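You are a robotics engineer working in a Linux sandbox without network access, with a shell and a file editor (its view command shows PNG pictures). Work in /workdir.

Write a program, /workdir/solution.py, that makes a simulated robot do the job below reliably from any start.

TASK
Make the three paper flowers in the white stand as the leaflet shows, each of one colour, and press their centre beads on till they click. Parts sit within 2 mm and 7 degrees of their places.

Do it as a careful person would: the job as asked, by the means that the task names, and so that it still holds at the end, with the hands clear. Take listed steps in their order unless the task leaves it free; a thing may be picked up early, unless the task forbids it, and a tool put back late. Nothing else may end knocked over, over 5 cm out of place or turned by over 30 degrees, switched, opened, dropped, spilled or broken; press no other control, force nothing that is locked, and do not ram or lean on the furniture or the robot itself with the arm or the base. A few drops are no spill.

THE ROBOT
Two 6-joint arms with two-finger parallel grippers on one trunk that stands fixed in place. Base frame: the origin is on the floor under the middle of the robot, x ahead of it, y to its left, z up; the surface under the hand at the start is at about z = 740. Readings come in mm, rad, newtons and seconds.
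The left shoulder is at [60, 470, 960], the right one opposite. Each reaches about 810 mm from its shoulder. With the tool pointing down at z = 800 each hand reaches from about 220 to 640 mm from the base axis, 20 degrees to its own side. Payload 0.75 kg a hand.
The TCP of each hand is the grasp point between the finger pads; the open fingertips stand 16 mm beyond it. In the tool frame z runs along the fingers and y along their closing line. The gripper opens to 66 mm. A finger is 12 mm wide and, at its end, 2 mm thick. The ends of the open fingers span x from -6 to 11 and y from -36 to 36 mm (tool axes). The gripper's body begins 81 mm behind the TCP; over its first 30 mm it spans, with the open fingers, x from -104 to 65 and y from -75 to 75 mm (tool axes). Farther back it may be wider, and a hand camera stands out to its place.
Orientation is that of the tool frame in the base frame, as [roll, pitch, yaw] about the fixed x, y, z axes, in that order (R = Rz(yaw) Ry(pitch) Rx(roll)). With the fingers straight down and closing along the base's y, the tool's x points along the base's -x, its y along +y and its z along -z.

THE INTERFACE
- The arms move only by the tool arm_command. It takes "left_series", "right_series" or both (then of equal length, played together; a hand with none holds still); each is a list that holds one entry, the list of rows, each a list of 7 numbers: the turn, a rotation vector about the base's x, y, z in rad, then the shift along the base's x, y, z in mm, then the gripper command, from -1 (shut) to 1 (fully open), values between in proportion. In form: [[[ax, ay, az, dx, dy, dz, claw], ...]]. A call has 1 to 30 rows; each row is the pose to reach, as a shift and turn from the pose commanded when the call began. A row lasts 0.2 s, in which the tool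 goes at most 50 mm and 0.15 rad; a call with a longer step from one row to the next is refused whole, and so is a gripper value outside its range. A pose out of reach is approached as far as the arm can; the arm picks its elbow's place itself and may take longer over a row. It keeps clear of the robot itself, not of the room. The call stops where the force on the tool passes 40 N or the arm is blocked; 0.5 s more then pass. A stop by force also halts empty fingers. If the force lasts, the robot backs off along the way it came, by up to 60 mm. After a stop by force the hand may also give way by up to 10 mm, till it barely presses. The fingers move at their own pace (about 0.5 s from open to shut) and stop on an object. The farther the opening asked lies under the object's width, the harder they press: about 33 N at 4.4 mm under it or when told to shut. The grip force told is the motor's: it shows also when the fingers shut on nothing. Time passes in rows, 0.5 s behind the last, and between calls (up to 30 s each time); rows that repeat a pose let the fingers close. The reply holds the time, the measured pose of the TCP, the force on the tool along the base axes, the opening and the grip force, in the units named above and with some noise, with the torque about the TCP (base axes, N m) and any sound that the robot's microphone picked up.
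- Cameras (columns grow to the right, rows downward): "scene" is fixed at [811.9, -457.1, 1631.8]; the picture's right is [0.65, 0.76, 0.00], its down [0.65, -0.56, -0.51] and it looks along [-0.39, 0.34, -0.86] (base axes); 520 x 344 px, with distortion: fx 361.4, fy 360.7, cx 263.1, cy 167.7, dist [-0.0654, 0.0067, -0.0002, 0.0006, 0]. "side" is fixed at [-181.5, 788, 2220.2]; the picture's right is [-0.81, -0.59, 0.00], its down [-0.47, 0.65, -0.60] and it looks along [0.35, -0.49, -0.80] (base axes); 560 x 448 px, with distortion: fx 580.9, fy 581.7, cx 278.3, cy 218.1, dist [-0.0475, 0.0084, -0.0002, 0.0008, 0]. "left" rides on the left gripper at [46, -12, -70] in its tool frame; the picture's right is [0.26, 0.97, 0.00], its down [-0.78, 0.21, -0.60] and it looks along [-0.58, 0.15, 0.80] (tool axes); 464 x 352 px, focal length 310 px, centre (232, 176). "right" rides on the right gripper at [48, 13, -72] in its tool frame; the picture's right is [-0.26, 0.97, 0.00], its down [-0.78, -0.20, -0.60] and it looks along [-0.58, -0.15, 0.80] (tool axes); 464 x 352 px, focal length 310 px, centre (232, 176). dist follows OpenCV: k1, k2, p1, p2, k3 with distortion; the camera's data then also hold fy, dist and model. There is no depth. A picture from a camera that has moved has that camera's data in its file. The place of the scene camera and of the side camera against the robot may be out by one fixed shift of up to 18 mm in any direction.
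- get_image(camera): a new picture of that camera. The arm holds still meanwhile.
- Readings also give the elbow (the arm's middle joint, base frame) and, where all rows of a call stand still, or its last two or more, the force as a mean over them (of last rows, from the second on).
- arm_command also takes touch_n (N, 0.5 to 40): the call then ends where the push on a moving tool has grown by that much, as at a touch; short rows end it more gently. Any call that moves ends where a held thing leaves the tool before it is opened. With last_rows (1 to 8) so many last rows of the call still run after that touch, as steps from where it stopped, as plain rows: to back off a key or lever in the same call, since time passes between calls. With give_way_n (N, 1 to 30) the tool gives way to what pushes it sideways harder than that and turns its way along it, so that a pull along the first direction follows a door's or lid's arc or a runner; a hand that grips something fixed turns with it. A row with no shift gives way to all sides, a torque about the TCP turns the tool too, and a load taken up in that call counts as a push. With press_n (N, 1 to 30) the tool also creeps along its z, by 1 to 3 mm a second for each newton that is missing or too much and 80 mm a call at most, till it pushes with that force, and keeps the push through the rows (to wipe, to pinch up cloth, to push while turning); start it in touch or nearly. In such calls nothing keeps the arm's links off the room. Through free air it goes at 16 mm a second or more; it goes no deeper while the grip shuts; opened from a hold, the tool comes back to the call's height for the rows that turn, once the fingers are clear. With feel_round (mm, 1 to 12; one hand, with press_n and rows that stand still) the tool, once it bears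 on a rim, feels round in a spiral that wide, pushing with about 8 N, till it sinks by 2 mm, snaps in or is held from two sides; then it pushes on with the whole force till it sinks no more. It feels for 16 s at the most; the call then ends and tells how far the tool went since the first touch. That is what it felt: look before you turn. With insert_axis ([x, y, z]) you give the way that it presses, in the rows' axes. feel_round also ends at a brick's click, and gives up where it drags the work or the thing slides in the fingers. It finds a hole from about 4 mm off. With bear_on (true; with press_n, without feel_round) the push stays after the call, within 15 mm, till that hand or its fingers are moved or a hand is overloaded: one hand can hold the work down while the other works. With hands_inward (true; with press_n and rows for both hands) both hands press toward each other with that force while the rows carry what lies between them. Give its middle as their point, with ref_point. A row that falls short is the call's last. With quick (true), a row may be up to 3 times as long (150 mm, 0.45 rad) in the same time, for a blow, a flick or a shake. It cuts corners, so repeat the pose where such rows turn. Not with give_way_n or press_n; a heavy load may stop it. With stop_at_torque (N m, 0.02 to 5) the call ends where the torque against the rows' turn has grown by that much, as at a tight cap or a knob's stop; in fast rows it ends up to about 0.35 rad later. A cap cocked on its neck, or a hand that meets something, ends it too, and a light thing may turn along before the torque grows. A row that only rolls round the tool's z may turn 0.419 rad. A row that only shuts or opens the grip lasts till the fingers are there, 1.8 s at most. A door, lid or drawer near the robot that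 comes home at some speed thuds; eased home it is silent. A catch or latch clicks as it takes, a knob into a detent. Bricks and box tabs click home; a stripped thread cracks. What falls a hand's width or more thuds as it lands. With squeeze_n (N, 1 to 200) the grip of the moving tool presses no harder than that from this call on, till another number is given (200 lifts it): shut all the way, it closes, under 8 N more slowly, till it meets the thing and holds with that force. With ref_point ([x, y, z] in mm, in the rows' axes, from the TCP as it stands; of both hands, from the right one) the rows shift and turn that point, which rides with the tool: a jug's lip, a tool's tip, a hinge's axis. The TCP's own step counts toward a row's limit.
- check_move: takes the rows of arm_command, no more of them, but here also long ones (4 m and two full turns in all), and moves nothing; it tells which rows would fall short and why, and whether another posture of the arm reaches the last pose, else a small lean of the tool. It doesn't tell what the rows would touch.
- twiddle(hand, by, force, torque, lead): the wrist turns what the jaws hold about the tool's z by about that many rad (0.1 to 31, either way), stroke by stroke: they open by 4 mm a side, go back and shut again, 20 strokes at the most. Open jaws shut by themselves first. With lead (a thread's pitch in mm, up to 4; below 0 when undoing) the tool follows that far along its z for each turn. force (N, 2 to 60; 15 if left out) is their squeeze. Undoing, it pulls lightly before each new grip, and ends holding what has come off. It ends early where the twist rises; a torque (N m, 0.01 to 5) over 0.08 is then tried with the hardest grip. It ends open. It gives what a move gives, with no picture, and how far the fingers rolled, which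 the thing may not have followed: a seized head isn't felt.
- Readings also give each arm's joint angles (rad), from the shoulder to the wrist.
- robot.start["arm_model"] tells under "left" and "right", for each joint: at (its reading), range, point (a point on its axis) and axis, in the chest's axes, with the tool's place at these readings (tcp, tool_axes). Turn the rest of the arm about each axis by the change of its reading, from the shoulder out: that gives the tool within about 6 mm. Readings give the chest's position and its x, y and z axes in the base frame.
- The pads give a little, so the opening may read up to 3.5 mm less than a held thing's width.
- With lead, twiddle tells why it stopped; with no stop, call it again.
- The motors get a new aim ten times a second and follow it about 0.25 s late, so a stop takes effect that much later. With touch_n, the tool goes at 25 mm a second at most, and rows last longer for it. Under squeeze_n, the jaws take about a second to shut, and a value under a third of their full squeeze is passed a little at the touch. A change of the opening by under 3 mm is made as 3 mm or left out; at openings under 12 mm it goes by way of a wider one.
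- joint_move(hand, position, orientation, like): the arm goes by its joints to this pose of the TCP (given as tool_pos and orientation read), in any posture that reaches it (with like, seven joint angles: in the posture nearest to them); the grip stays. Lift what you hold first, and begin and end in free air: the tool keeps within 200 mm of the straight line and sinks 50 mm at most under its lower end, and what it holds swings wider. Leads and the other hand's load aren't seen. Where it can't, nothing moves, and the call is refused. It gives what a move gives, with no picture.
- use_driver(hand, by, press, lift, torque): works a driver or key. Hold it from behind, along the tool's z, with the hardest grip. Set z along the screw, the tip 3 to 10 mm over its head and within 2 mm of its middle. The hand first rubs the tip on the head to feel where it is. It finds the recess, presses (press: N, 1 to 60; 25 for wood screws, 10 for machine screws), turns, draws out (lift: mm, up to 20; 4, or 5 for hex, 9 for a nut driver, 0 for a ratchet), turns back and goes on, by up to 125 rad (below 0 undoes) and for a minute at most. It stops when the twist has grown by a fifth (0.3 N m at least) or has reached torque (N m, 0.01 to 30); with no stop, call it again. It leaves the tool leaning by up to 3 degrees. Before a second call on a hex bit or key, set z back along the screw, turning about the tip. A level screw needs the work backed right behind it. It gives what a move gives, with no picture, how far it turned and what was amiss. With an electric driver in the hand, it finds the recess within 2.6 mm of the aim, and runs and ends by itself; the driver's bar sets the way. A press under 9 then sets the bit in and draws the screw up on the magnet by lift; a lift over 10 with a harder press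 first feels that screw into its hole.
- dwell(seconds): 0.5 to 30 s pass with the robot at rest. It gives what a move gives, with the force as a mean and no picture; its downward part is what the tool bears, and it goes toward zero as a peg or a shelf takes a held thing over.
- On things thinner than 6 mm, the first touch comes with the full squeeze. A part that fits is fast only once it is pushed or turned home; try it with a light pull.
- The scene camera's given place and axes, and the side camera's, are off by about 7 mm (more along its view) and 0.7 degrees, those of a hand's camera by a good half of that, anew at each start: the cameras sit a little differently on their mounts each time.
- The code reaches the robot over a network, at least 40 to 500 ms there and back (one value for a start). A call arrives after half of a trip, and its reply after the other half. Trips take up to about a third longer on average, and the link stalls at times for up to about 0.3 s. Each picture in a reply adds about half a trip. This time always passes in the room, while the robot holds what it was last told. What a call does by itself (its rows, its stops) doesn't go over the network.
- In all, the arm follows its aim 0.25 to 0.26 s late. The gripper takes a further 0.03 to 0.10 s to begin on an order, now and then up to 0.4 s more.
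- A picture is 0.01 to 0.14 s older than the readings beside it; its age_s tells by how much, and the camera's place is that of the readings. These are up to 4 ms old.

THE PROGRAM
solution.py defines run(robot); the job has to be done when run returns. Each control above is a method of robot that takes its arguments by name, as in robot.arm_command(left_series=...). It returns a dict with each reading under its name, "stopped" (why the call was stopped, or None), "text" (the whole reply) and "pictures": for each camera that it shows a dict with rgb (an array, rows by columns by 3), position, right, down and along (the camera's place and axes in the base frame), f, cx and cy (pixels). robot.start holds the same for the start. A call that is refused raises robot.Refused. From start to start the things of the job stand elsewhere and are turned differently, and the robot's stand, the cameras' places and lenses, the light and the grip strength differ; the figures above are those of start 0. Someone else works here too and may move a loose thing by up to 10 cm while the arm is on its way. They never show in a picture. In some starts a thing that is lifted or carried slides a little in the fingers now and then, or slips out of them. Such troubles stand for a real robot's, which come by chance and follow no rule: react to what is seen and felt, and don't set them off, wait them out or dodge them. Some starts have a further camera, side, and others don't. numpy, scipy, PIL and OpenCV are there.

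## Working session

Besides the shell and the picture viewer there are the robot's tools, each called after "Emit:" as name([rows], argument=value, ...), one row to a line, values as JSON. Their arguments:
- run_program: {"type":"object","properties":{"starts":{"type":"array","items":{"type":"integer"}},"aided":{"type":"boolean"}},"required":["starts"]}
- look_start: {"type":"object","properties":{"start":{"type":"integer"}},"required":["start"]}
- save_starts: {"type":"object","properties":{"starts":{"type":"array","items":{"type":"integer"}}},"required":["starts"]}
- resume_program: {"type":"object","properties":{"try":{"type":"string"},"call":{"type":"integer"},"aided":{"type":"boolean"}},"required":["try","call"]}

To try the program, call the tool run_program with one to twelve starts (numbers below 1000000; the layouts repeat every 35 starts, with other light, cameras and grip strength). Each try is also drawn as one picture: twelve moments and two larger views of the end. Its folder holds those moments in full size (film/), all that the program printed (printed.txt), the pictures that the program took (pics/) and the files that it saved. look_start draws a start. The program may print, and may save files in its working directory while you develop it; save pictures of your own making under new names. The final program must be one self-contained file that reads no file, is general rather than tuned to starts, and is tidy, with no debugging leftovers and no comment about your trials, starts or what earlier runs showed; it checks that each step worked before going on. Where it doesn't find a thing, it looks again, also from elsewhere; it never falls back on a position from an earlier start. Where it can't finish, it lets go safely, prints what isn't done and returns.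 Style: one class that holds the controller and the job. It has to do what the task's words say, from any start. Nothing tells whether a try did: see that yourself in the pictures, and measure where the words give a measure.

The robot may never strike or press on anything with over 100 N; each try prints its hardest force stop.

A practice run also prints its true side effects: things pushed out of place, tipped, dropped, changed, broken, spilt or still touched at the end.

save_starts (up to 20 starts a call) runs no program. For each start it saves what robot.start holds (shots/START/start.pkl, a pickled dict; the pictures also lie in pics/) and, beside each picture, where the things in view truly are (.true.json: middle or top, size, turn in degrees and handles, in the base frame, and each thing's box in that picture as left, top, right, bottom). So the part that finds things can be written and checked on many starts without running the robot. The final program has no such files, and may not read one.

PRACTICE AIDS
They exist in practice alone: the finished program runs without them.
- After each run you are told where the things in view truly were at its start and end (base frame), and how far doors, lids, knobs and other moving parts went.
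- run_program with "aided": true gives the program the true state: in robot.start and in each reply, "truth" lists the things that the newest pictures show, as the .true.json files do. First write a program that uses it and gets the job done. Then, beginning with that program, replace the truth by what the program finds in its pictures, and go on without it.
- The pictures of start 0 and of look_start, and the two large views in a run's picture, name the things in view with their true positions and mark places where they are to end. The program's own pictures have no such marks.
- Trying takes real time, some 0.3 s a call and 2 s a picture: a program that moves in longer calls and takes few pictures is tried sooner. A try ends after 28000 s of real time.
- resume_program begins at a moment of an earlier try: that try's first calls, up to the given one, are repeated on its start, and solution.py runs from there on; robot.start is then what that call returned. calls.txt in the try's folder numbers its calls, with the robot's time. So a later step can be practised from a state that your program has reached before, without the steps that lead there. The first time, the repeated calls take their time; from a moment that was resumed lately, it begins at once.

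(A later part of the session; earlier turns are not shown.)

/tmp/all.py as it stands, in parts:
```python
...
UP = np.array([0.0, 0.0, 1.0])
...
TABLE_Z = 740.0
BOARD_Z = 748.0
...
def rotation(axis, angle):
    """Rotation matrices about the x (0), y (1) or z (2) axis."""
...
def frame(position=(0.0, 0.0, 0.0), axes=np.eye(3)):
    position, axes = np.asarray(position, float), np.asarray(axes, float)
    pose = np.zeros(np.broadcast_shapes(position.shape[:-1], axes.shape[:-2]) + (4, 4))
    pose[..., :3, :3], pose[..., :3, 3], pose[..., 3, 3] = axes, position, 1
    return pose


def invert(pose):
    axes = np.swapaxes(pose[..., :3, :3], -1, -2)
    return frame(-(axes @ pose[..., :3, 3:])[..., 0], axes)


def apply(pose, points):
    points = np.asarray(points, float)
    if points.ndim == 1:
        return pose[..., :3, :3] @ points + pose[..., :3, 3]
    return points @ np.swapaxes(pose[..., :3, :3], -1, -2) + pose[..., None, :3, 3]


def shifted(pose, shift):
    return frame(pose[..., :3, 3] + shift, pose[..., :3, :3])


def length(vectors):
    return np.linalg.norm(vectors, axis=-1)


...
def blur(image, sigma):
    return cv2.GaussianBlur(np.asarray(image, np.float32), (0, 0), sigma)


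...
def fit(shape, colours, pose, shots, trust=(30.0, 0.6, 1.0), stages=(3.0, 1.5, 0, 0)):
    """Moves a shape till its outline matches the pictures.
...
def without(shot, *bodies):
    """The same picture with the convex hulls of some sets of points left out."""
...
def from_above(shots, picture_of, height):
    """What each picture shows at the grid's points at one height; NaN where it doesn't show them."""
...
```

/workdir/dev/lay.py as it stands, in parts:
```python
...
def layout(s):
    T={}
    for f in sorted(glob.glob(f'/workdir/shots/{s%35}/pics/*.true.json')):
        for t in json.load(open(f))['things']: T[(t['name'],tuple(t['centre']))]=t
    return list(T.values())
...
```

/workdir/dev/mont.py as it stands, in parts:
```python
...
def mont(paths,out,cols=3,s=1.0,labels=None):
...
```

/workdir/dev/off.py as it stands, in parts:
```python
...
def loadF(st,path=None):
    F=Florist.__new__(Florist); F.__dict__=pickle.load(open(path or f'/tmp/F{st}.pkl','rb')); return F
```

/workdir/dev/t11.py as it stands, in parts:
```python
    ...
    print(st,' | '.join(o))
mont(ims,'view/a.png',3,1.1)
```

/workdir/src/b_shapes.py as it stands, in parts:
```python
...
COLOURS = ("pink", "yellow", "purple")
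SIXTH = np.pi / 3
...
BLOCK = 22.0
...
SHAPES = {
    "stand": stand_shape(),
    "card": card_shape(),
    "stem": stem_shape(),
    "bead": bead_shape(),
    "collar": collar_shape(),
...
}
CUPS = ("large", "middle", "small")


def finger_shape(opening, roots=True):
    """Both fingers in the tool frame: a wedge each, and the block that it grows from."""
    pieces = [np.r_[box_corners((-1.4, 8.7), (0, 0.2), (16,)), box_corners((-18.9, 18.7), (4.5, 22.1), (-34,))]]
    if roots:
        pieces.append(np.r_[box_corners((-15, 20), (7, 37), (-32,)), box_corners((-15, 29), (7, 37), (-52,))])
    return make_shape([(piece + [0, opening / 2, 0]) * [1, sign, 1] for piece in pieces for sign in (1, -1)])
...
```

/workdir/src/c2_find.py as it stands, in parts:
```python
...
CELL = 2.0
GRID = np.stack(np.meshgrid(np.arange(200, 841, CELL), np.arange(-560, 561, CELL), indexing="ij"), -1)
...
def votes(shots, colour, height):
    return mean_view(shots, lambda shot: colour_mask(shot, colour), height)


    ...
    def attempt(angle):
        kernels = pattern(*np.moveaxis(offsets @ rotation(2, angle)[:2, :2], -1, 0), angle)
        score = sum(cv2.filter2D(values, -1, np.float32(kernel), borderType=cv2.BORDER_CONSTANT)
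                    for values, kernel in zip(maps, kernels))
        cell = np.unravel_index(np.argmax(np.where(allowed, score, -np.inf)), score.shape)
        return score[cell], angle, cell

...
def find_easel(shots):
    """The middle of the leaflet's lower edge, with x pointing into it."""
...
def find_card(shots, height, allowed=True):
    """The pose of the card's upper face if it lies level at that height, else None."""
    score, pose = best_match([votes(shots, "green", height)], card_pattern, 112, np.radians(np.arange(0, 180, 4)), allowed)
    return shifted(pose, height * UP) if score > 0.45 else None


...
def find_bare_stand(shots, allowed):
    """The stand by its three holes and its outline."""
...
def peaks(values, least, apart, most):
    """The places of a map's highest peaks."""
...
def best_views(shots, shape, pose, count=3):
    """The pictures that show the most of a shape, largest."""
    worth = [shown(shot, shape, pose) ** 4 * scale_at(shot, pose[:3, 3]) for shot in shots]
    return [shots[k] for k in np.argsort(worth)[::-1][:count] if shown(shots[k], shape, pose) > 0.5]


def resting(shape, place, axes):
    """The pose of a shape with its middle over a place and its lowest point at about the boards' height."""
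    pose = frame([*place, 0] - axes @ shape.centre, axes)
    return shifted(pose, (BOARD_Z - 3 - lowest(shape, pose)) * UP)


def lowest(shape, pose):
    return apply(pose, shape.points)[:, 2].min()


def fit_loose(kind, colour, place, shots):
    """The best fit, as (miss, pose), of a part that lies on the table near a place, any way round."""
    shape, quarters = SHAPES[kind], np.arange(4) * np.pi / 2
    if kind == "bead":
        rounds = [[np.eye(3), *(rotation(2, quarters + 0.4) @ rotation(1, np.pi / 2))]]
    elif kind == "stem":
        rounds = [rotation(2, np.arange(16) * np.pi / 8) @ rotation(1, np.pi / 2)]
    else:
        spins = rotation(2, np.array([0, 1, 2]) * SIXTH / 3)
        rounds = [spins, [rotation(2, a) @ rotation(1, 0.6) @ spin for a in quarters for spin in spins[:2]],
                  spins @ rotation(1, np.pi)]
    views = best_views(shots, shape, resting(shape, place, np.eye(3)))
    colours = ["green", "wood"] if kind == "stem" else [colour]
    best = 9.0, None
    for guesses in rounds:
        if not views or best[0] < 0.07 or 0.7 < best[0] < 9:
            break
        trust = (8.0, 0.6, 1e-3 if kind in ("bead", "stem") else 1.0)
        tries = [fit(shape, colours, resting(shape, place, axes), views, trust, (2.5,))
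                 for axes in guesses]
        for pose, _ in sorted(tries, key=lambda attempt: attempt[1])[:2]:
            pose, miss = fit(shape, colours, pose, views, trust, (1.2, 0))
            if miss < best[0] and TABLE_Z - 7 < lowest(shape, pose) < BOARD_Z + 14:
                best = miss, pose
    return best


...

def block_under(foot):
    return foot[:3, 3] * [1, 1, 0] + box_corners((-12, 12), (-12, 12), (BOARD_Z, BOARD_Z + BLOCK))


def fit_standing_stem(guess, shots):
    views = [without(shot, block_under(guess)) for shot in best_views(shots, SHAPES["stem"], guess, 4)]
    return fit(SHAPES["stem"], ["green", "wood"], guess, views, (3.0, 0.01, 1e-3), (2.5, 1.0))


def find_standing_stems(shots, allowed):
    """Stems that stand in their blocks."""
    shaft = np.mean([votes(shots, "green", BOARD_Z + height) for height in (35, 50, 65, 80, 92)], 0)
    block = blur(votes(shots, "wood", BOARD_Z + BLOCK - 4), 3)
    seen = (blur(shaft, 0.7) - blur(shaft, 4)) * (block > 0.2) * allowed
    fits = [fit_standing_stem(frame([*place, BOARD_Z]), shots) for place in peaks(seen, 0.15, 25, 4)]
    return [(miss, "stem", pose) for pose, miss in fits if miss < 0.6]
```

```bash
cd /workdir && cat src/f_move.py; cat dev/rec.py dev/off.py dev/e8.py dev/t10.py dev/t13.py dev/fake.py
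```

```text
    # ------------------------------------------------------------ moving

    def take_readings(self, reply):
        self.reply = reply
        for side, arm in self.arms.items():
            arm.joints, arm.opening = read_joints(reply, side), reply[side + "_grip_width"]

    def send(self, side, aims, **options):
        """Plays commanded poses, one a row; returns False if the robot stopped on the way."""
        arm = self.arms[side]
        arm.parked = False
        for first in range(0, len(aims), 21):
            batch = aims[first:first + 21]
            rows = [[*map(float, turn_between(arm.aim, aim)), *map(float, aim[:3, 3] - arm.aim[:3, 3]), arm.grip]
                    for aim in batch]
            self.take_readings(self.robot.arm_command(**{side + "_series": [rows]}, **options))
            arm.aim = batch[-1]
            if self.reply["stopped"]:
                arm.aim, arm.synced = forward(side, arm.joints - arm.band.mean(0)), False
                return False
        return True

    def jump(self, side, aim):
        """Goes through free air to a commanded pose, which makes the arm's aim known exactly."""
        self.take_readings(self.robot.joint_move(
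            hand=side, position=aim[:3, 3].tolist(), like=joint_readings(side, inverse(side, aim)),
            orientation=Rotation.from_matrix(aim[:3, :3]).as_euler("xyz").tolist()))
        self.arms[side].aim, self.arms[side].synced = aim, True

    def set_opening(self, side, opening):
        """Sets the opening that the next rows ask for."""
        self.arms[side].grip = float(np.clip(2 * opening / OPEN - 1, -1, 1))

    def follow(self, side, path):
        """Moves along a finely sampled path of joint readings, with the commands leading by the friction."""
        arm = self.arms[side]
        lead, commands = np.clip(path[0] - inverse(side, arm.aim), *arm.band), []
        for before, joints in zip(path, path[1:]):
            lead = np.clip(lead - 4 * (joints - before), *arm.band)
            commands.append(joints - lead)
        aims, rows = forward(side, np.array(commands)), [arm.aim]
        for k, aim in enumerate(aims[1:]):
            left = length(aims[-1, :3, 3] - aim[:3, 3])
            if (length(aim[:3, 3] - rows[-1][:3, 3]) > min(46, 10 + 0.8 * left)
                    or length(turn_between(rows[-1], aim)) > 0.145):
                rows.append(aims[k])
        return self.send(side, rows[1:] + [aims[-1]] * 2)

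    def path_through(self, side, poses):
        """Joint readings from the present ones through true poses, finely sampled."""
        knots = [self.arms[side].joints, *(self.joints_for(side, pose) for pose in poses)]
        pieces = [np.linspace(a, b, int(np.abs((b - a) * [1, 1, 1, .5, .5, .4]).sum() / 0.006) + 2)[1:]
                  for a, b in zip(knots, knots[1:])]
        return np.concatenate([knots[:1], *pieces])

    def travel(self, side, pose):
        """Takes the tool to a pose by the lowest way that has room, arriving from above."""
        arm, other = self.arms[side], SIDES[1 - SIDES.index(side)]
        if not self.arms[other].parked:
            self.park(other)
        if not arm.synced:
            self.jump(side, arm.aim)
        start, obstacles, best = self.tool_pose(side), self.obstacles(), None
        opening = max(arm.opening, (arm.grip + 1) * OPEN / 2)
        enough = min(22, self.room(side, np.array([start, pose]), opening, obstacles).min() - 2)
        for height in (0, 830, 880, 930, 980, 1030):
            rise = np.arange(start[2, 3] + 25, height + 25, 25) - start[2, 3]
            fall = np.arange(pose[2, 3] + 12, max(height + 25, pose[2, 3] + 13), 25)[::-1] - pose[2, 3]
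            knots = [shifted(start, up * UP) for up in rise] + [shifted(pose, up * UP) for up in fall]
            path = self.path_through(side, [within_reach(side, knot) for knot in knots] + [pose])
            poses = self.tool_pose(side, path[::5])
            away = np.minimum(*(length((poses - end)[:, :3].reshape(-1, 12) * np.tile([80, 80, 80, 1], 3))
                                for end in (start, pose)))
            spare = (self.room(side, poses, opening, obstacles) - np.minimum(enough + 0.15 * away, 25)).min()
            if best is None or spare > best[0]:
                best = spare, path
            if spare >= 0:
                break
        return self.follow(side, best[1])

    def park(self, side):
        """Takes a hand out of the other's way."""
        arm = self.arms[side]
        other = self.arms[SIDES[1 - SIDES.index(side)]]
        other_parked, other.parked = other.parked, True
        rest = frame([290, 450 * MIRROR[side], 1080], leaning(np.pi, 0))
        if self.overview:
            rest = rest @ frame(axes=rotation(2, np.clip(arm.joints[5], -2.4, 2.4)))
            self.travel(side, rest)
        else:
            self.jump(side, rest)
        arm.parked, other.parked = True, other_parked

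    def best_aim(self, side, joints, aim, goal, point, seconds):
        """The next command that most surely brings a point of the tool to its place in the goal pose."""
        arm = self.arms[side]
        wanted = self.joints_for(side, goal)
        step = wanted - joints
        lead = arm.band.mean(0) - np.clip(step / 0.003, -1, 1) * (arm.band[1] - arm.band[0]) / 2
        fresh = forward(side, wanted - lead)
        if length(turn_between(aim, fresh)) < 0.02:
            fresh = frame(fresh[:3, 3], aim[:3, :3])
        weights = np.array([1, 1, 0.3])
        levers = weights @ jacobian(side, wanted)[:3] ** 2
        draws = np.random.default_rng(0).normal(size=(600, 3))
        draws[0] = 0
        for spread in (3.0, 1.0, 0.3):
            tries = shifted(fresh, draws * spread * [1, 1, 1.5])
            rests, variances = after_friction(joints, inverse(side, tries), arm.band, seconds)
            misses = apply(self.tool_pose(side, rests), point) - apply(goal, point)
            best = np.argmin(misses ** 2 @ weights + variances @ levers)
            fresh = tries[best]
        return fresh, rests[best]

    def glide(self, side, goal, point=FINGERTIPS, pace=8.0, **options):
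        """Moves straight to a near pose in one call, so many mm a row, allowing for the joints' friction."""
        arm = self.arms[side]
        start, before = self.tool_pose(side), arm.joints
        swing = turn_between(start, goal)
        way = apply(goal, point) - apply(start, point)
        count = int(max(length(way) / pace, length(swing) / 0.08)) + 1
        joints, aims = before, [arm.aim]
        for k in range(1, count + 1):
            axes = turn(swing * k / count) @ start[:3, :3]
            pose = frame(apply(start, point) + way * k / count - axes @ point, axes)
            aim, joints = self.best_aim(side, joints, aims[-1], pose, point, 1.2 if k == count else 0.2)
            aims.append(aim)
        if not self.send(side, aims[1:] + aims[-1:], **options):
            return False
        lead, step = arm.joints - inverse(side, arm.aim), arm.joints - before
        edge = np.where(step > 0, arm.band[0], arm.band[1])
        surprise = np.where(np.abs(step) > 0.004, lead - edge, lead - np.clip(lead, *arm.band))
        surprise = np.clip(surprise, -0.006, 0.006)
        arm.band += surprise * np.where([step > 0, step <= 0], 0.45, 0.3)
        arm.band += (FRICTION_BAND - arm.band) * 0.03
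        return True

    def steer(self, side, goal, point=FINGERTIPS, within=(1.0, 1.0), tries=4, pace=8.0):
        """Glides, and corrects, till the tool's point is within so many mm of its place, sideways and in height."""
        for k in range(tries + 1):
            miss = apply(self.tool_pose(side), point) - apply(goal, point)
            if length(miss[:2]) < within[0] and abs(miss[2]) < within[1]:
                return True
            if k == tries or not self.glide(side, goal, point, pace):
                return False

    def obstacles(self, but=None):
        """All that is known to stand on the table, as balls: x, y, z, radius."""
        held = [arm.held.part for arm in self.arms.values() if arm.held]
        things = [thing for thing in [self.stand, *self.parts]
                  if thing and thing.pose is not None and not any(thing is other for other in [but, *held])]
        return np.concatenate([self.fixtures, *(np.c_[apply(thing.pose, SHAPES[thing.kind].balls[:, :3]),
                                                      SHAPES[thing.kind].balls[:, 3]] for thing in things)])

    def room(self, side, poses, opening, obstacles, load=True):
        """For each pose, the least gap from the hand and its load to the obstacles and the boards."""
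        held = self.arms[side].held if load else None
        lowest = apply(poses, hand_corners(opening))[..., 2].min(-1) - BOARD_Z
        if load:
            lowest = np.minimum(lowest, apply(poses, FINGERTIPS)[:, 2] - BOARD_Z - 4)
        gaps = [lowest]
        wrists = apply(poses, [0, 0, -90])
        pairs = np.nonzero(length(obstacles[:, :3] - wrists[:, None]) < 200)
        local = np.einsum("nij,ni->nj", poses[pairs[0], :3, :3], obstacles[pairs[1], :3] - poses[pairs[0], :3, 3])
        near = hand_gap(local, opening)
        if held:
            shape = SHAPES[held.part.kind]
            inside = apply(invert(held.pose), local)
            beyond = np.maximum(np.abs(inside - shape.centre) - np.ptp(shape.points, axis=0) / 2, 0)
            near = np.minimum(near, length(beyond))
            gaps.append(apply(poses @ held.pose, shape.balls[:, :3])[..., 2].min(-1) - BOARD_Z - 4)
        gaps = np.min(gaps, 0)
        np.minimum.at(gaps, pairs[0], near - obstacles[pairs[1], 3])
        return gaps

    def look(self, side):
        """A picture from the hand's camera, with the camera's true place."""
        arm, picture = self.arms[side], self.robot.get_image(camera=side)["pictures"][side]
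        shot = Record(side=side, image=(picture["rgb"] / arm.white).astype(np.float32), joints=arm.joints,
                      opening=arm.opening, focal=picture["f"], centre=np.array([picture["cx"], picture["cy"]]) - 0.5,
                      tool=self.tool_pose(side), masks={})
        shot.pose = shot.tool @ arm.model.mount
        shot.clear = self.past_fingers(shot)
        return shot

    def look_round(self, side):
        """Takes one hand's pictures of the whole table."""
        shots = []
        self.set_opening(side, OPEN)
        for *place, azimuth, tilt in OVERVIEW[side]:
            azimuth = np.radians(azimuth) + heading(place - SHOULDER[side])
            self.travel(side, frame(place, leaning(azimuth, np.radians(tilt))))
            shots.append(self.look(side))
        return shots


import pickle as _pickle, time as _time
class _Rec:
    def __init__(s,r): s._r=r; s.start=r.start; s.Refused=r.Refused; s.log=[]; s.notes=[]; s.t0=_time.time()
    def __getattr__(s,n):
        f=getattr(s._r,n)
        def g(**k):
            try: r=f(**k)
            except s.Refused as e: s.log.append((n,k,str(e))); print('REFUSED',n,e); raise
            s.log.append((n,k,dict(r)))
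            if n!='get_image':
                for l in r['text'].split('\n'):
                    if l.strip() and not l.startswith(('left_','right_','chest','clock','taken','truth')) and 'allow a turn' not in l: print('  [%d]'%len(s.log),l[:160])
            return r
        return g
    def save(s): _pickle.dump((dict(s.start),s.log,s.notes),open('log.pkl','wb')); print('real s',round(_time.time()-s.t0),'cpu',round(_time.process_time()))
import sys,glob,pickle,time,json,os
os.environ['OMP_NUM_THREADS']='1'; os.environ['OPENBLAS_NUM_THREADS']='1'
open('/tmp/all.py','w').write(''.join(open(f).read() for f in sorted(glob.glob('/workdir/src/[a-y]*.py')))); exec(compile(open('/tmp/all.py').read(),'/tmp/all.py','exec'))
sys.path.insert(0,'/workdir/dev'); from mont import mont; from plot import plot; from lay import layout
np.set_printoptions(precision=2,suppress=True,linewidth=220); cv2.setNumThreads(1)
def rpose(r,h): return frame(r[h+'_tool_pos'],Rotation.from_euler('xyz',r[h+'_orientation']).as_matrix())
def cpose(P): return frame(P['position'],Rotation.from_matrix(np.array([P['right'],P['down'],P['along']]).T).as_matrix())
def bgr(shot,g=0.8): return (np.clip(shot.image*0.85,0,1)**g*255).astype(np.uint8)[...,::-1].copy()
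def outline(im,shot,shape,pose,col=(0,0,255),s=1):
    a=render(shot,shape,pose,(0,0,464,352),0.5); a=cv2.resize(a,None,fx=s,fy=s,interpolation=cv2.INTER_LINEAR)
    c,_=cv2.findContours((a>.5).astype(np.uint8),cv2.RETR_LIST,cv2.CHAIN_APPROX_NONE); cv2.drawContours(im,c,-1,col,1)
def loadF(st,path=None):
    F=Florist.__new__(Florist); F.__dict__=pickle.load(open(path or f'/tmp/F{st}.pkl','rb')); return F
def run(robot):
    r=_Rec(robot)
    try:
        F=Florist(r)
        for h in SIDES: F.park(h)
        for h in SIDES: F.overview+=F.look_round(h)
        F.park('right')
        F.robot=None; _pickle.dump(F.__dict__,open('state.pkl','wb'))
    finally: r.save()
exec(open('/workdir/dev/off.py').read())
for st in map(int,sys.argv[1:]):
    t0=time.time(); F=Florist.__new__(Florist); F.__dict__=pickle.load(open(f'/workdir/runs/015_start{st}/state.pkl','rb'))
    for h in SIDES:
        sh=[s for s in F.overview if s.side==h]; w=np.median([white_of(s.image) for s in sh],0); F.arms[h].white=F.arms[h].white*w
        for s in sh: s.image/=w
        if not F.find_fingers(h,sh): print('fingers?')
    ok=F.calibrate(); print(st,ok,round(time.time()-t0))
    for h in SIDES: print('  ',h,(F.arms[h].errors*ARM_ERRORS*np.where(ARM_ERRORS<.1,1e3,1)).round(0).astype(int))
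    TR=np.array([t['centre'] for t in layout(st)]); E={h:[] for h in SIDES}
    for m in F.landmarks_in(F.overview):
        p=apply(m.shot.pose,m.local); j=np.argmin(length(TR-p)); r=unit(p-m.shot.pose[:3,3]); e=TR[j]-p
        if length(e)<25: E[m.shot.side].append(e-r*(e@r))
    print('   lateral err',[(len(E[h]),np.mean(E[h],0).round(1).tolist(),np.std(E[h],0).round(1).tolist()) for h in SIDES])
    pickle.dump(F.__dict__,open(f'/tmp/F{st}.pkl','wb'))
exec(open('/workdir/dev/off.py').read())
for st in map(int,sys.argv[1:]):
    F=loadF(st); t0=time.time(); L=layout(st)
    for s in F.overview: s.masks={}
    sh=F.overview; E=find_easel(sh); ok=apply(invert(E),np.dstack([GRID,GRID[...,:1]]))[...,0]<-5
    C=find_card(sh,759); S=find_bare_stand(sh,ok); sh=[without(s,apply(S,SHAPES['stand'].points)) for s in sh]
    ST=find_standing_stems(sh,ok); off=np.mean([T[:3,3] for m,k,T in ST],0)-np.mean([t['centre'] for t in L if 'stem' in t['name']],0)+[0,0,63]
    print(st,'stems',[(round(float(m),2),T[:3,3].round(1).tolist()) for m,k,T in ST],off); t1=time.time()
    near=lambda T,r:length(GRID-T[:2,3])<r
    g=[without(s,apply(C,SHAPES['card'].points*[1.01,1.04,1])) for s in sh]; out=[]
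    for c in COLOURS: out+=[(c,*f) for f in find_petals(sh,c,CUPS,ok)]
    out+=[('green',*f) for f in find_petals(g,'green',['collar'],ok)]; t2=time.time()
    b=[without(s,apply(C,SHAPES['card'].points),*[block_under(T) for _,_,T in ST]) for s in sh]
    out+=[('brown',*f) for f in find_beads(b,ok)]; o=[]
    for c,m,k,T in out:
        p=apply(T,SHAPES[k].centre); t=min(L,key=lambda t:length(t['centre']-p)); d=length((t['centre']-p)[:2]); tilt=np.degrees(np.arccos(T[2,2]))
        o.append('%s %s %.2f t%.0f z%.0f'%(c[:2],k[:3],m,tilt,lowest(SHAPES[k],T))+(' [%s d%.0f t%d s%.0f]'%(t['name'][:3],d,t['tilt'],wrap(np.degrees(heading(T[:,0]))-t['yaw'],60)) if d<20 else ' (%.0f,%.0f)'%tuple(p[:2])))
    print('   ',len(out),'; '.join(o),'%.0f %.0f %.0f'%(t1-t0,t2-t1,time.time()-t2))
class Fake:
    """kinematic stand-in for the robot, to catch bugs"""
    class Refused(Exception): pass
    def __init__(s,st=0):
        s.start=pickle.load(open(f'/workdir/shots/{st}/start.pkl','rb')); s.aim={h:rpose(s.start,h) for h in SIDES}; s.q={h:inverse(h,s.aim[h]) for h in SIDES}; s.w={h:66. for h in SIDES}; s.t=0; s.trace=[]
    def rep(s):
        r={'stopped':None,'text':'','clock':s.t}
        for h in SIDES:
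            T=forward(h,s.q[h]); r[h+'_tool_pos']=list(T[:3,3]); r[h+'_joint angles']=joint_readings(h,s.q[h]); r[h+'_grip_width']=s.w[h]; r[h+'_orientation']=list(Rotation.from_matrix(T[:3,:3]).as_euler('xyz'))
        return r
    def step(s,h,T):
        c=inverse(h,T); assert c[2]>0.1 and abs(c[5])<3.05 and c[1]<-.15 and c[4]<2.199,(h,c); assert np.abs(c-inverse(h,s.aim[h])).max()<.6 or s.jm,(c,s.q[h])
        s.q[h]=after_friction(s.q[h],c,FRICTION_BAND,.2)[0]; s.aim[h]=T; s.trace.append((h,forward(h,s.q[h])))
    def joint_move(s,hand,position,orientation,like): s.jm=1; s.step(hand,frame(position,Rotation.from_euler('xyz',orientation).as_matrix())); s.t+=2; return s.rep()
    def arm_command(s,**k):
        s.jm=0
        for h in SIDES:
            if h+'_series' in k:
                a=s.aim[h]; rows=k[h+'_series'][0]; assert 1<=len(rows)<=30
                for r in rows:
                    T=frame(a[:3,3]+r[3:6],turn(r[:3])@a[:3,:3]); assert length((T-s.aim[h])[:3,3])<50 and length(turn_between(T,s.aim[h]))<.15,(length((T-s.aim[h])[:3,3]),length(turn_between(T,s.aim[h])))
                    s.step(h,T); s.w[h]=(r[6]+1)*33; s.t+=.2
        s.t+=.8; return s.rep()
    def get_image(s,camera): return {'pictures':s.start['pictures'],'text':''}
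```

```bash
cd /workdir; cat dev/lay.py dev/mont.py dev/plot.py; ls /tmp/F*.pkl; ls view | tail -50; ls start0/pics; nproc; free -m
```

```text
import json,glob,numpy as np
def layout(s):
    T={}
    for f in sorted(glob.glob(f'/workdir/shots/{s%35}/pics/*.true.json')):
        for t in json.load(open(f))['things']: T[(t['name'],tuple(t['centre']))]=t
    return list(T.values())
if __name__=='__main__':
  for s in range(35):
    L=layout(s); st=[t for t in L if 'stand' in t['name']]; cd=[t for t in L if 'card' in t['name']]
    if not st: print(s,'no stand'); continue
    c=np.array(st[0]['centre'][:2]); y=st[0]['yaw']; u=np.array([np.cos(np.radians(y)),np.sin(np.radians(y))])
    o=f"{s:2d} ({c[0]:.0f},{c[1]:4.0f}) y{y:4.0f}"
    for sh in([60,470],[60,-470]):
        o+='  | '+' '.join('%3.0f'%np.linalg.norm(c+k*66*u-sh) for k in(-1,0,1))+' w%3.0f'%min(np.linalg.norm(c+k*115*u-sh) for k in(-1,1))
    far=[(t['name'].split()[0],round(min(np.linalg.norm(np.array(t['centre'][:2])-sh) for sh in([60,470],[60,-470])))) for t in L]
    print(o,cd and (cd[0]['centre'][:2],cd[0]['yaw']),[f for f in far if f[1]>660],[(t['name'].split()[0],t['tilt']) for t in L if t['tilt']>8])
import cv2,numpy as np,sys
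def mont(paths,out,cols=3,s=1.0,labels=None):
    ims=[]
    for i,p in enumerate(paths):
        im=cv2.imread(p) if isinstance(p,str) else p
        im=cv2.resize(im,None,fx=s,fy=s,interpolation=cv2.INTER_CUBIC if s>1 else cv2.INTER_AREA)
        if labels: cv2.putText(im,str(labels[i]),(5,18),cv2.FONT_HERSHEY_SIMPLEX,0.6,(0,0,255),2)
        ims.append(im)
    h=max(i.shape[0] for i in ims); w=max(i.shape[1] for i in ims)
    rows=(len(ims)+cols-1)//cols
    M=np.zeros((rows*h,cols*w,3),np.uint8)
    for k,im in enumerate(ims): M[(k//cols)*h:(k//cols)*h+im.shape[0],(k%cols)*w:(k%cols)*w+im.shape[1]]=im
    cv2.imwrite(out,M)
import numpy as np,cv2
def plot(series,w=420,h=260,title='',xr=None,yr=None):
    im=np.full((h,w,3),255,np.uint8)
    X=np.concatenate([np.asarray(s[0],float) for s in series]);Y=np.concatenate([np.asarray(s[1],float) for s in series])
    x0,x1=xr or (X.min(),X.max()+1e-9); y0,y1=yr or (Y.min(),Y.max()+1e-9)
    f=lambda x,y:(int(50+(x-x0)/(x1-x0)*(w-60)),int(h-20-(y-y0)/(y1-y0)*(h-45)))
    for t in np.linspace(0,1,5):
        y=y0+t*(y1-y0); cv2.line(im,f(x0,y),f(x1,y),(225,225,225)); cv2.putText(im,'%.3g'%y,(0,f(x0,y)[1]+4),0,0.38,(0,0,0))
        x=x0+t*(x1-x0); cv2.line(im,f(x,y0),f(x,y1),(225,225,225)); cv2.putText(im,'%.3g'%x,(f(x,y0)[0]-18,h-4),0,0.38,(0,0,0))
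    cols=[(200,0,0),(0,0,220),(0,150,0),(0,150,200),(150,0,150),(100,100,100)]
    for k,s in enumerate(series):
        P=[f(x,y) for x,y in zip(s[0],s[1])]
        for p in P: cv2.circle(im,p,2,cols[k%6],-1)
        if len(s)<3:
            for a,b in zip(P,P[1:]): cv2.line(im,a,b,cols[k%6],1,cv2.LINE_AA)
    cv2.putText(im,title,(55,14),0,0.45,(0,0,0)); return im
/tmp/F0.pkl
/tmp/F1.pkl
/tmp/F13.pkl
/tmp/F14.pkl
/tmp/F18.pkl
/tmp/F23.pkl
/tmp/F26.pkl
/tmp/F3.pkl
/tmp/F33.pkl
/tmp/F5.pkl
/tmp/F8.pkl
/tmp/F9.pkl
a.png
a0.png
a13.png
b.png
left.png
m1.png
m2.png
m3.png
right.png
s1.png
s23.png
s33.png
s8.png
s9.png
scene.png
side.png
000_left.json
000_left.png
000_right.json
000_right.png
000_scene.json
000_scene.png
000_side.json
000_side.png
2
               total        used        free      shared  buff/cache   available
Mem:            3984         347        3296          13         565        3637
Swap:              0           0           0
```

View /workdir/start0/pics/000_scene.png

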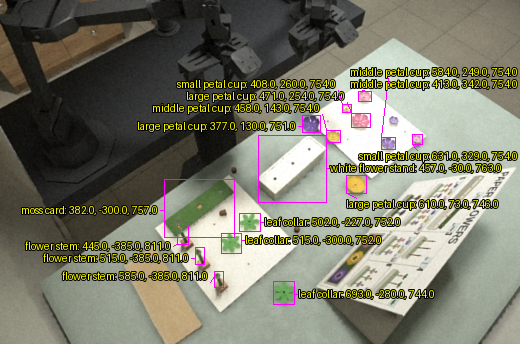

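```bash
cd /workdir && python3 - <<'E'
import re
s=open('src/c2_find.py').read()
i=s.index('def fit_loose'); j=s.index('def block_under')
new='''def lying_guesses(kind):
    """Rounds of orientations that a loose part may have, the likeliest first."""
    quarters = np.arange(4) * np.pi / 2
    if kind == "bead":
        return [[np.eye(3), *(rotation(2, quarters + 0.4) @ rotation(1, np.pi / 2))]]
    if kind == "stem":
        return [rotation(2, np.arange(16) * np.pi / 8) @ rotation(1, np.pi / 2)]
    spins = rotation(2, np.arange(3) * SIXTH / 3)
    return [spins, [rotation(2, a) @ rotation(1, 0.6) @ spin for a in quarters for spin in spins[:2]],
            spins @ rotation(1, np.pi)]


def fit_loose(kinds, colour, place, shots):
    """The best fit, as (miss, kind, pose), of a part that lies on the table near a place, any way round."""
    shape = SHAPES[kinds[0]]
    views = best_views(shots, shape, resting(shape, place, np.eye(3)))
    colours = ["green", "wood"] if kinds[0] == "stem" else [colour]
    trust = (8.0, 0.6, 1e-3 if kinds[0] in ("bead", "stem") else 1.0)
    best = 9.0, None, None
    for guesses in lying_guesses(kinds[0]):
        if not views or best[0] < 0.08 or 0.7 < best[0] < 9:
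            break
        tries = [(*fit(SHAPES[kind], colours, resting(SHAPES[kind], place, axes), views[:2], trust, (2.5,)), kind)
                 for kind in kinds for axes in guesses]
        for pose, _, kind in sorted(tries, key=lambda attempt: attempt[1])[:2]:
            pose, miss = fit(SHAPES[kind], colours, pose, views, trust, (1.2, 0))
            if miss < best[0] and TABLE_Z - 7 < lowest(SHAPES[kind], pose) < BOARD_Z + 14:
                best = miss, kind, pose
    return best


def find_loose(shots, colour, kinds, allowed, count):
    """Up to so many parts of one colour that lie on the table, as (kind, pose)."""
    found, kinds = [], list(kinds)
    seen = votes(shots, colour, BOARD_Z + 4) * allowed
    for _ in range(count + 3):
        likely = blur(seen, 2) - blur(seen, 9) if kinds == ["bead"] else blur(seen, 7 / CELL)
        if len(found) == count or likely.max() < 0.1:
            break
        place = GRID[np.unravel_index(np.argmax(likely), likely.shape)]
        miss, kind, pose = fit_loose(kinds, colour, place, shots)
        seen[length(GRID - place) < 12] = 0
        if miss < (0.3 if kind in ("bead", "stem") else 0.2):
            found.append((kind, pose))
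            for *spot, _, radius in as_balls(kind, pose):
                seen[length(GRID - spot) < radius + 8] = 0
            if kind in CUPS:
                kinds.remove(kind)
    return found


'''
s=s[:i]+new+s[j:]
i=s.index('def fit_standing_stem')
s=s[:i]+'''def fit_standing_stem(guess, shots):
    views = [without(shot, block_under(guess)) for shot in best_views(shots, SHAPES["stem"], guess, 4)]
    pose, miss = fit(SHAPES["stem"], ["green", "wood"], guess, views, (2.0, 0.01, 1e-3), (2.5, 1.0))
    return shifted(pose, (BOARD_Z - pose[2, 3]) * UP), miss


def find_standing_stems(shots, allowed, count):
    """Stems that stand in their blocks."""
    shaft = np.mean([votes(shots, "green", BOARD_Z + height) for height in (35, 50, 65, 80, 92)], 0)
    block = blur(votes(shots, "wood", BOARD_Z + BLOCK - 4), 3)
    seen = (blur(shaft, 0.7) - blur(shaft, 4)) * (block > 0.15) * allowed
    print(peaks(seen, 0.05, 25, 5), [round(float(seen[length(GRID-p)<1][0]),2) for p in peaks(seen, 0.05, 25, 5)])
    fits = [fit_standing_stem(frame([*place, BOARD_Z]), shots) for place in peaks(seen, 0.1, 25, count)]
    print([round(float(m),2) for _,m in fits])
    return [("stem", pose) for pose, miss in fits if miss < 0.8]
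'''
open('src/c2_find.py','w').write(s)
s=open('src/b_shapes.py').read()
s=s.replace('''CUPS = ("large", "middle", "small")

''','''CUPS = ("large", "middle", "small")


def as_balls(kind, pose):
    body = SHAPES[kind].balls
    return np.c_[apply(pose, body[:, :3]), body[:, 3]]

''')
open('src/b_shapes.py','w').write(s)
E
cat > dev/t13.py <<'E'
exec(open('/workdir/dev/off.py').read())
for st in map(int,sys.argv[1:]):
    F=loadF(st); t0=time.time(); L=layout(st)
    for s in F.overview: s.masks={}
    sh=F.overview; E=find_easel(sh); ok=apply(invert(E),np.dstack([GRID,GRID[...,:1]]))[...,0]<-5
    C=find_card(sh,759); S=find_bare_stand(sh,ok); sh=[without(s,apply(S,SHAPES['stand'].points)) for s in sh]
    ST=find_standing_stems(sh,ok,3); off=np.mean([T[:3,3] for k,T in ST],0)-np.mean([t['centre'] for t in L if 'stem' in t['name']],0)+[0,0,63]
    print(st,'stems',[T[:3,3].round(1).tolist() for k,T in ST],off); t1=time.time()
    g=[without(s,apply(C,SHAPES['card'].points*[1.01,1.04,1])) for s in sh]; out=[]
    for c in COLOURS: out+=[(c,*f) for f in find_loose(sh,c,CUPS,ok,3)]
    out+=[('green',*f) for f in find_loose(g,'green',['collar'],ok,3)]; t2=time.time()
    b=[without(s,apply(C,SHAPES['card'].points),*[block_under(T) for _,T in ST]) for s in sh]
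    out+=[('brown',*f) for f in find_loose(b,'brown',['bead'],ok,3)]; o=[]
    for c,k,T in out:
        p=apply(T,SHAPES[k].centre); t=min(L,key=lambda t:length(t['centre']-p)); d=length((t['centre']-p)[:2]); tilt=np.degrees(np.arccos(T[2,2]))
        o.append('%s %s t%.0f z%.0f'%(c[:2],k[:3],tilt,lowest(SHAPES[k],T))+(' [%s d%.0f t%d]'%(t['name'][:3],d,t['tilt']) if d<20 else ' (%.0f,%.0f)'%tuple(p[:2])))
    print('   ',len(out),'; '.join(o),'%.0f %.0f %.0f'%(t1-t0,t2-t1,time.time()-t2))
E
(python3 dev/t13.py 0 1 3 5 8 > /tmp/o1 2>&1 &  python3 dev/t13.py 13 14 18 26 33 > /tmp/o2 2>&1; wait); cat /tmp/o1 /tmp/o2
```

```text
[array([ 580., -388.]), array([ 440., -388.]), array([ 510., -388.]), array([ 376., -302.]), array([ 432., -364.])] [0.58, 0.56, 0.52, 0.13, 0.12]
[0.19, 0.28, 0.16]
0 stems [[581.4, -388.0, 748.0], [439.9, -387.6, 748.0], [510.0, -389.5, 748.0]] [-4.59 -3.35  0.  ]
    15 pi lar t2 z748 [lar d6 t0]; pi mid t3 z747 [mid d6 t0]; pi sma t1 z749 [sma d6 t0]; ye lar t3 z739 [lar d5 t0]; ye mid t2 z747 [mid d6 t0]; ye sma t1 z747 [sma d6 t0]; pu lar t27 z741 [lar d6 t27]; pu mid t1 z748 [mid d6 t0]; pu sma t2 z749 (533,332); gr col t3 z739 [lea d6 t0]; gr col t2 z747 [lea d6 t0]; gr col t1 z748 [lea d6 t0]; br bea t83 z746 (431,-267); br bea t10 z741 (592,-148); br bea t3 z741 (343,-157) 9 10 1
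[array([ 464., -290.]), array([ 394., -290.]), array([ 532., -290.]), array([ 338., -206.])] [0.59, 0.57, 0.54, 0.17]
[0.21, 0.37, 0.24]
1 stems [[463.7, -289.9, 748.0], [393.7, -290.0, 748.0], [532.4, -289.6, 748.0]] [-1.74 -4.83  0.  ]
    15 pi lar t2 z747 [lar d7 t0]; pi mid t1 z747 [mid d7 t0]; pi sma t2 z741 [sma d10 t0]; ye mid t2 z747 [mid d7 t0]; ye lar t1 z748 [lar d8 t0]; ye sma t3 z748 [sma d6 t0]; pu lar t29 z739 [lar d5 t31]; pu mid t2 z747 [mid d8 t0]; pu sma t9 z744 (460,429); gr col t3 z743 [lea d7 t3]; gr col t1 z748 [lea d6 t0]; gr col t0 z740 [lea d4 t0]; br bea t63 z738 (400,-68); br bea t85 z747 (420,-134); br bea t34 z737 (612,-268) 7 11 1
[array([ 556., -386.]), array([ 486., -386.]), array([ 416., -386.]), array([ 356., -302.])] [0.55, 0.53, 0.53, 0.1]
[0.31, 0.24, 0.19]
3 stems [[557.9, -387.7, 748.0], [486.1, -388.3, 748.0], [416.4, -386.2, 748.0]] [2.8  1.61 0.  ]
    14 pi lar t3 z747 [lar d5 t0]; pi mid t5 z747 [mid d5 t0]; ye mid t1 z747 [mid d4 t0]; ye lar t2 z747 [lar d6 t0]; ye sma t1 z748 [sma d4 t0]; pu lar t1 z747 [lar d4 t0]; pu mid t1 z748 [mid d5 t0]; pu sma t2 z748 (496,357); gr col t1 z747 [lea d3 t1]; gr col t1 z748 [lea d4 t0]; gr col t1 z741 [lea d2 t0]; br bea t25 z750 (488,-192); br bea t15 z741 (713,-377); br bea t167 z737 (618,-124) 8 8 1
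[array([ 464., -386.]), array([ 394., -386.]), array([ 534., -386.]), array([ 336., -300.]), array([ 388., -360.])] [0.57, 0.57, 0.53, 0.11, 0.09]
[0.25, 0.2, 0.19]
5 stems [[462.9, -387.0, 748.0], [393.5, -385.9, 748.0], [535.5, -387.4, 748.0]] [-1.03 -1.77  0.  ]
    14 pi lar t1 z748 [lar d3 t0]; pi mid t5 z748 [mid d4 t0]; pi sma t2 z740 [sma d3 t0]; ye mid t1 z747 [mid d3 t0]; ye sma t166 z752 [sma d3 t0]; pu mid t4 z746 [mid d3 t0]; pu lar t4 z747 [lar d2 t0]; pu sma t43 z741 (295,319); gr col t7 z741 [lea d2 t7]; gr col t29 z743 [lea d3 t29]; gr col t1 z748 [lea d2 t0]; br bea t89 z749 (440,-220); br bea t11 z741 (538,-143); br bea t4 z742 (400,-163) 8 12 1
[array([ 582., -390.]), array([ 444., -388.]), array([ 514., -388.]), array([ 380., -306.]), array([ 458., -438.])] [0.59, 0.58, 0.5, 0.12, 0.1]
[0.26, 0.28, 0.14]
8 stems [[583.6, -390.2, 748.0], [443.8, -387.9, 748.0], [513.5, -390.3, 748.0]] [-1.36 -4.48  0.  ]
    15 pi lar t3 z748 [lar d7 t1]; pi mid t1 z748 [mid d8 t0]; pi sma t51 z741 [sma d8 t50]; ye mid t2 z746 [mid d8 t0]; ye lar t2 z739 [lar d10 t0]; ye sma t2 z748 [sma d7 t0]; pu lar t1 z740 [lar d6 t0]; pu mid t1 z748 [mid d8 t0]; pu sma t2 z749 (522,320); gr col t3 z748 [lea d5 t0]; gr col t2 z740 [lea d4 t0]; gr col t27 z740 [lea d5 t26]; br bea t85 z748 (512,-184); br bea t101 z749 (439,-251); br bea t95 z747 (616,-373) 6 8 1
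[array([ 570., -436.]), array([ 434., -438.]), array([ 502., -434.]), array([ 370., -350.])] [0.57, 0.55, 0.49, 0.09]
[0.19, 0.51, 0.66]
13 stems [[572.2, -436.6, 748.0], [433.1, -438.7, 748.0], [501.1, -437.1, 748.0]] [-1.89 -0.14  0.  ]
    15 pi lar t2 z747 [lar d5 t0]; pi mid t1 z748 [mid d6 t0]; pi sma t1 z741 [sma d6 t0]; ye mid t3 z739 [mid d4 t0]; ye lar t3 z747 [lar d5 t0]; ye sma t17 z747 [sma d7 t0]; pu lar t1 z747 [lar d5 t0]; pu mid t2 z747 [mid d5 t0]; pu sma t5 z748 (484,311); gr col t2 z740 [lea d5 t0]; gr col t1 z748 [lea d4 t0]; gr col t1 z747 [lea d4 t0]; br bea t102 z740 (642,-323); br bea t28 z740 (412,-196); br bea t10 z741 (388,-175) 8 12 1
[array([ 394., -286.]), array([ 464., -286.]), array([ 534., -286.]), array([ 336., -200.])] [0.59, 0.58, 0.53, 0.12]
[0.42, 0.26, 0.26]
14 stems [[394.3, -286.3, 748.0], [464.2, -286.1, 748.0], [533.7, -285.3, 748.0]] [-0.95 -0.9   0.  ]
    14 pi lar t2 z747 [lar d2 t5]; pi mid t6 z748 [mid d2 t0]; pi sma t3 z746 [sma d1 t0]; ye lar t2 z747 [lar d2 t0]; ye mid t1 z748 [mid d2 t0]; ye sma t2 z748 [sma d2 t0]; pu lar t2 z748 [lar d2 t0]; pu mid t1 z748 [mid d2 t0]; gr col t1 z741 [lea d1 t0]; gr col t2 z748 [lea d1 t0]; gr col t4 z739 [lea d1 t0]; br bea t156 z736 (569,-44); br bea t37 z745 (300,-82); br bea t5 z738 (343,-32) 9 8 1
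[array([ 584., -284.]), array([ 444., -284.]), array([ 514., -282.]), array([ 380., -204.])] [0.55, 0.55, 0.44, 0.15]
[0.34, 0.36, 0.4]
18 stems [[584.5, -283.3, 748.0], [444.2, -282.8, 748.0], [513.9, -282.5, 748.0]] [-0.82  2.13  0.  ]
    14 pi lar t3 z747 [lar d3 t0]; pi mid t8 z747 [mid d4 t0]; pi sma t1 z749 [sma d3 t0]; ye mid t3 z747 [mid d3 t0]; ye lar t5 z746 [lar d4 t0]; ye sma t5 z748 [sma d3 t0]; pu lar t1 z747 [lar d3 t0]; pu mid t1 z748 [mid d4 t0]; pu sma t10 z748 (482,464); gr col t1 z748 [lea d2 t0]; gr col t2 z748 [lea d2 t0]; br bea t31 z738 (362,-55); br bea t122 z747 (616,-106); br bea t5 z741 (353,-8) 10 13 1
[array([ 580., -292.]), array([ 442., -292.]), array([ 510., -290.]), array([ 378., -206.])] [0.61, 0.6, 0.47, 0.12]
[0.2, 0.35, 0.24]
26 stems [[581.6, -292.7, 748.0], [441.6, -290.4, 748.0], [510.7, -291.5, 748.0]] [ 3.31 -4.52  0.  ]
    15 pi lar t4 z746 [lar d11 t0]; pi mid t8 z746 [mid d10 t0]; pi sma t1 z748 [sma d11 t0]; ye lar t0 z740 [lar d9 t0]; ye mid t2 z747 [mid d10 t0]; ye sma t7 z747 [sma d9 t0]; pu lar t31 z740 [lar d9 t30]; pu mid t2 z748 [mid d11 t0]; pu sma t8 z747 (500,451); gr col t1 z748 [lea d7 t0]; gr col t1 z748 [lea d6 t0]; gr col t1 z748 [lea d6 t0]; br bea t54 z747 (543,-105); br bea t35 z747 (475,-154); br bea t8 z746 (383,-68) 6 9 1
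[array([ 390., -282.]), array([ 460., -282.]), array([ 530., -282.]), array([ 332., -202.])] [0.56, 0.55, 0.52, 0.15]
[0.57, 0.32, 0.33]
33 stems [[391.1, -281.0, 748.0], [459.8, -281.5, 748.0], [530.9, -281.4, 748.0]] [-4.42  3.69  0.  ]
    14 pi lar t3 z748 [lar d9 t0]; pi mid t5 z747 [mid d10 t0]; ye lar t4 z746 [lar d9 t0]; ye mid t3 z748 [mid d8 t5]; ye sma t2 z747 [sma d9 t0]; pu lar t3 z740 [lar d8 t4]; pu mid t1 z748 [mid d9 t0]; pu sma t5 z749 (456,432); gr col t2 z743 [lea d7 t0]; gr col t2 z747 [lea d6 t0]; gr col t1 z746 [lea d6 t0]; br bea t5 z749 (494,-104); br bea t15 z739 (577,-1); br bea t9 z741 (289,-36) 6 7 1
```

```bash
cd /workdir && cat > dev/t14.py <<'E'
exec(open('/workdir/dev/off.py').read())
ims=[]
for st,col,name in ((3,'pink','small'),(5,'yellow','large'),(14,'purple','small'),(18,'green','leaf'),(33,'pink','small')):
    F=loadF(st); L=layout(st); sh=F.overview
    for s in sh: s.masks={}
    v=votes(sh,col,752)
    rgb=np.dstack([np.nanmedian(from_above(sh,lambda s:s.image[...,c],752),0) for c in (2,1,0)])
    im=(np.clip(np.nan_to_num(rgb)*.85,0,1)**.8*255).astype(np.uint8)
    im=np.vstack([im[::-1,::-1],np.repeat((v*255).astype(np.uint8)[::-1,::-1,None],3,2)])
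    ims.append(im); print(st,[(t['centre'],t['tilt']) for t in L if name in t['name']])
mont(ims,'view/a.png',3,1.0)
E
python3 dev/t14.py 2>&1 | grep -v -i warn
```

```text
  rgb=np.dstack([np.nanmedian(from_above(sh,lambda s:s.image[...,c],752),0) for c in (2,1,0)])
3 [([706.0, 290.0, 746.0], 0), ([402.0, 250.0, 754.0], 0)]
5 [([440.0, 250.0, 754.0], 0), ([735.0, 286.0, 746.0], 0), ([317.0, 173.0, 754.0], 0)]
14 [([525.0, 243.0, 754.0], 0), ([352.0, 350.0, 754.0], 0)]
18 [([682.0, -202.0, 744.0], 0), ([515.0, -200.0, 752.0], 0), ([524.0, -127.0, 752.0], 0)]
33 [([677.0, 346.0, 746.0], 0), ([352.0, 350.0, 754.0], 0)]
```

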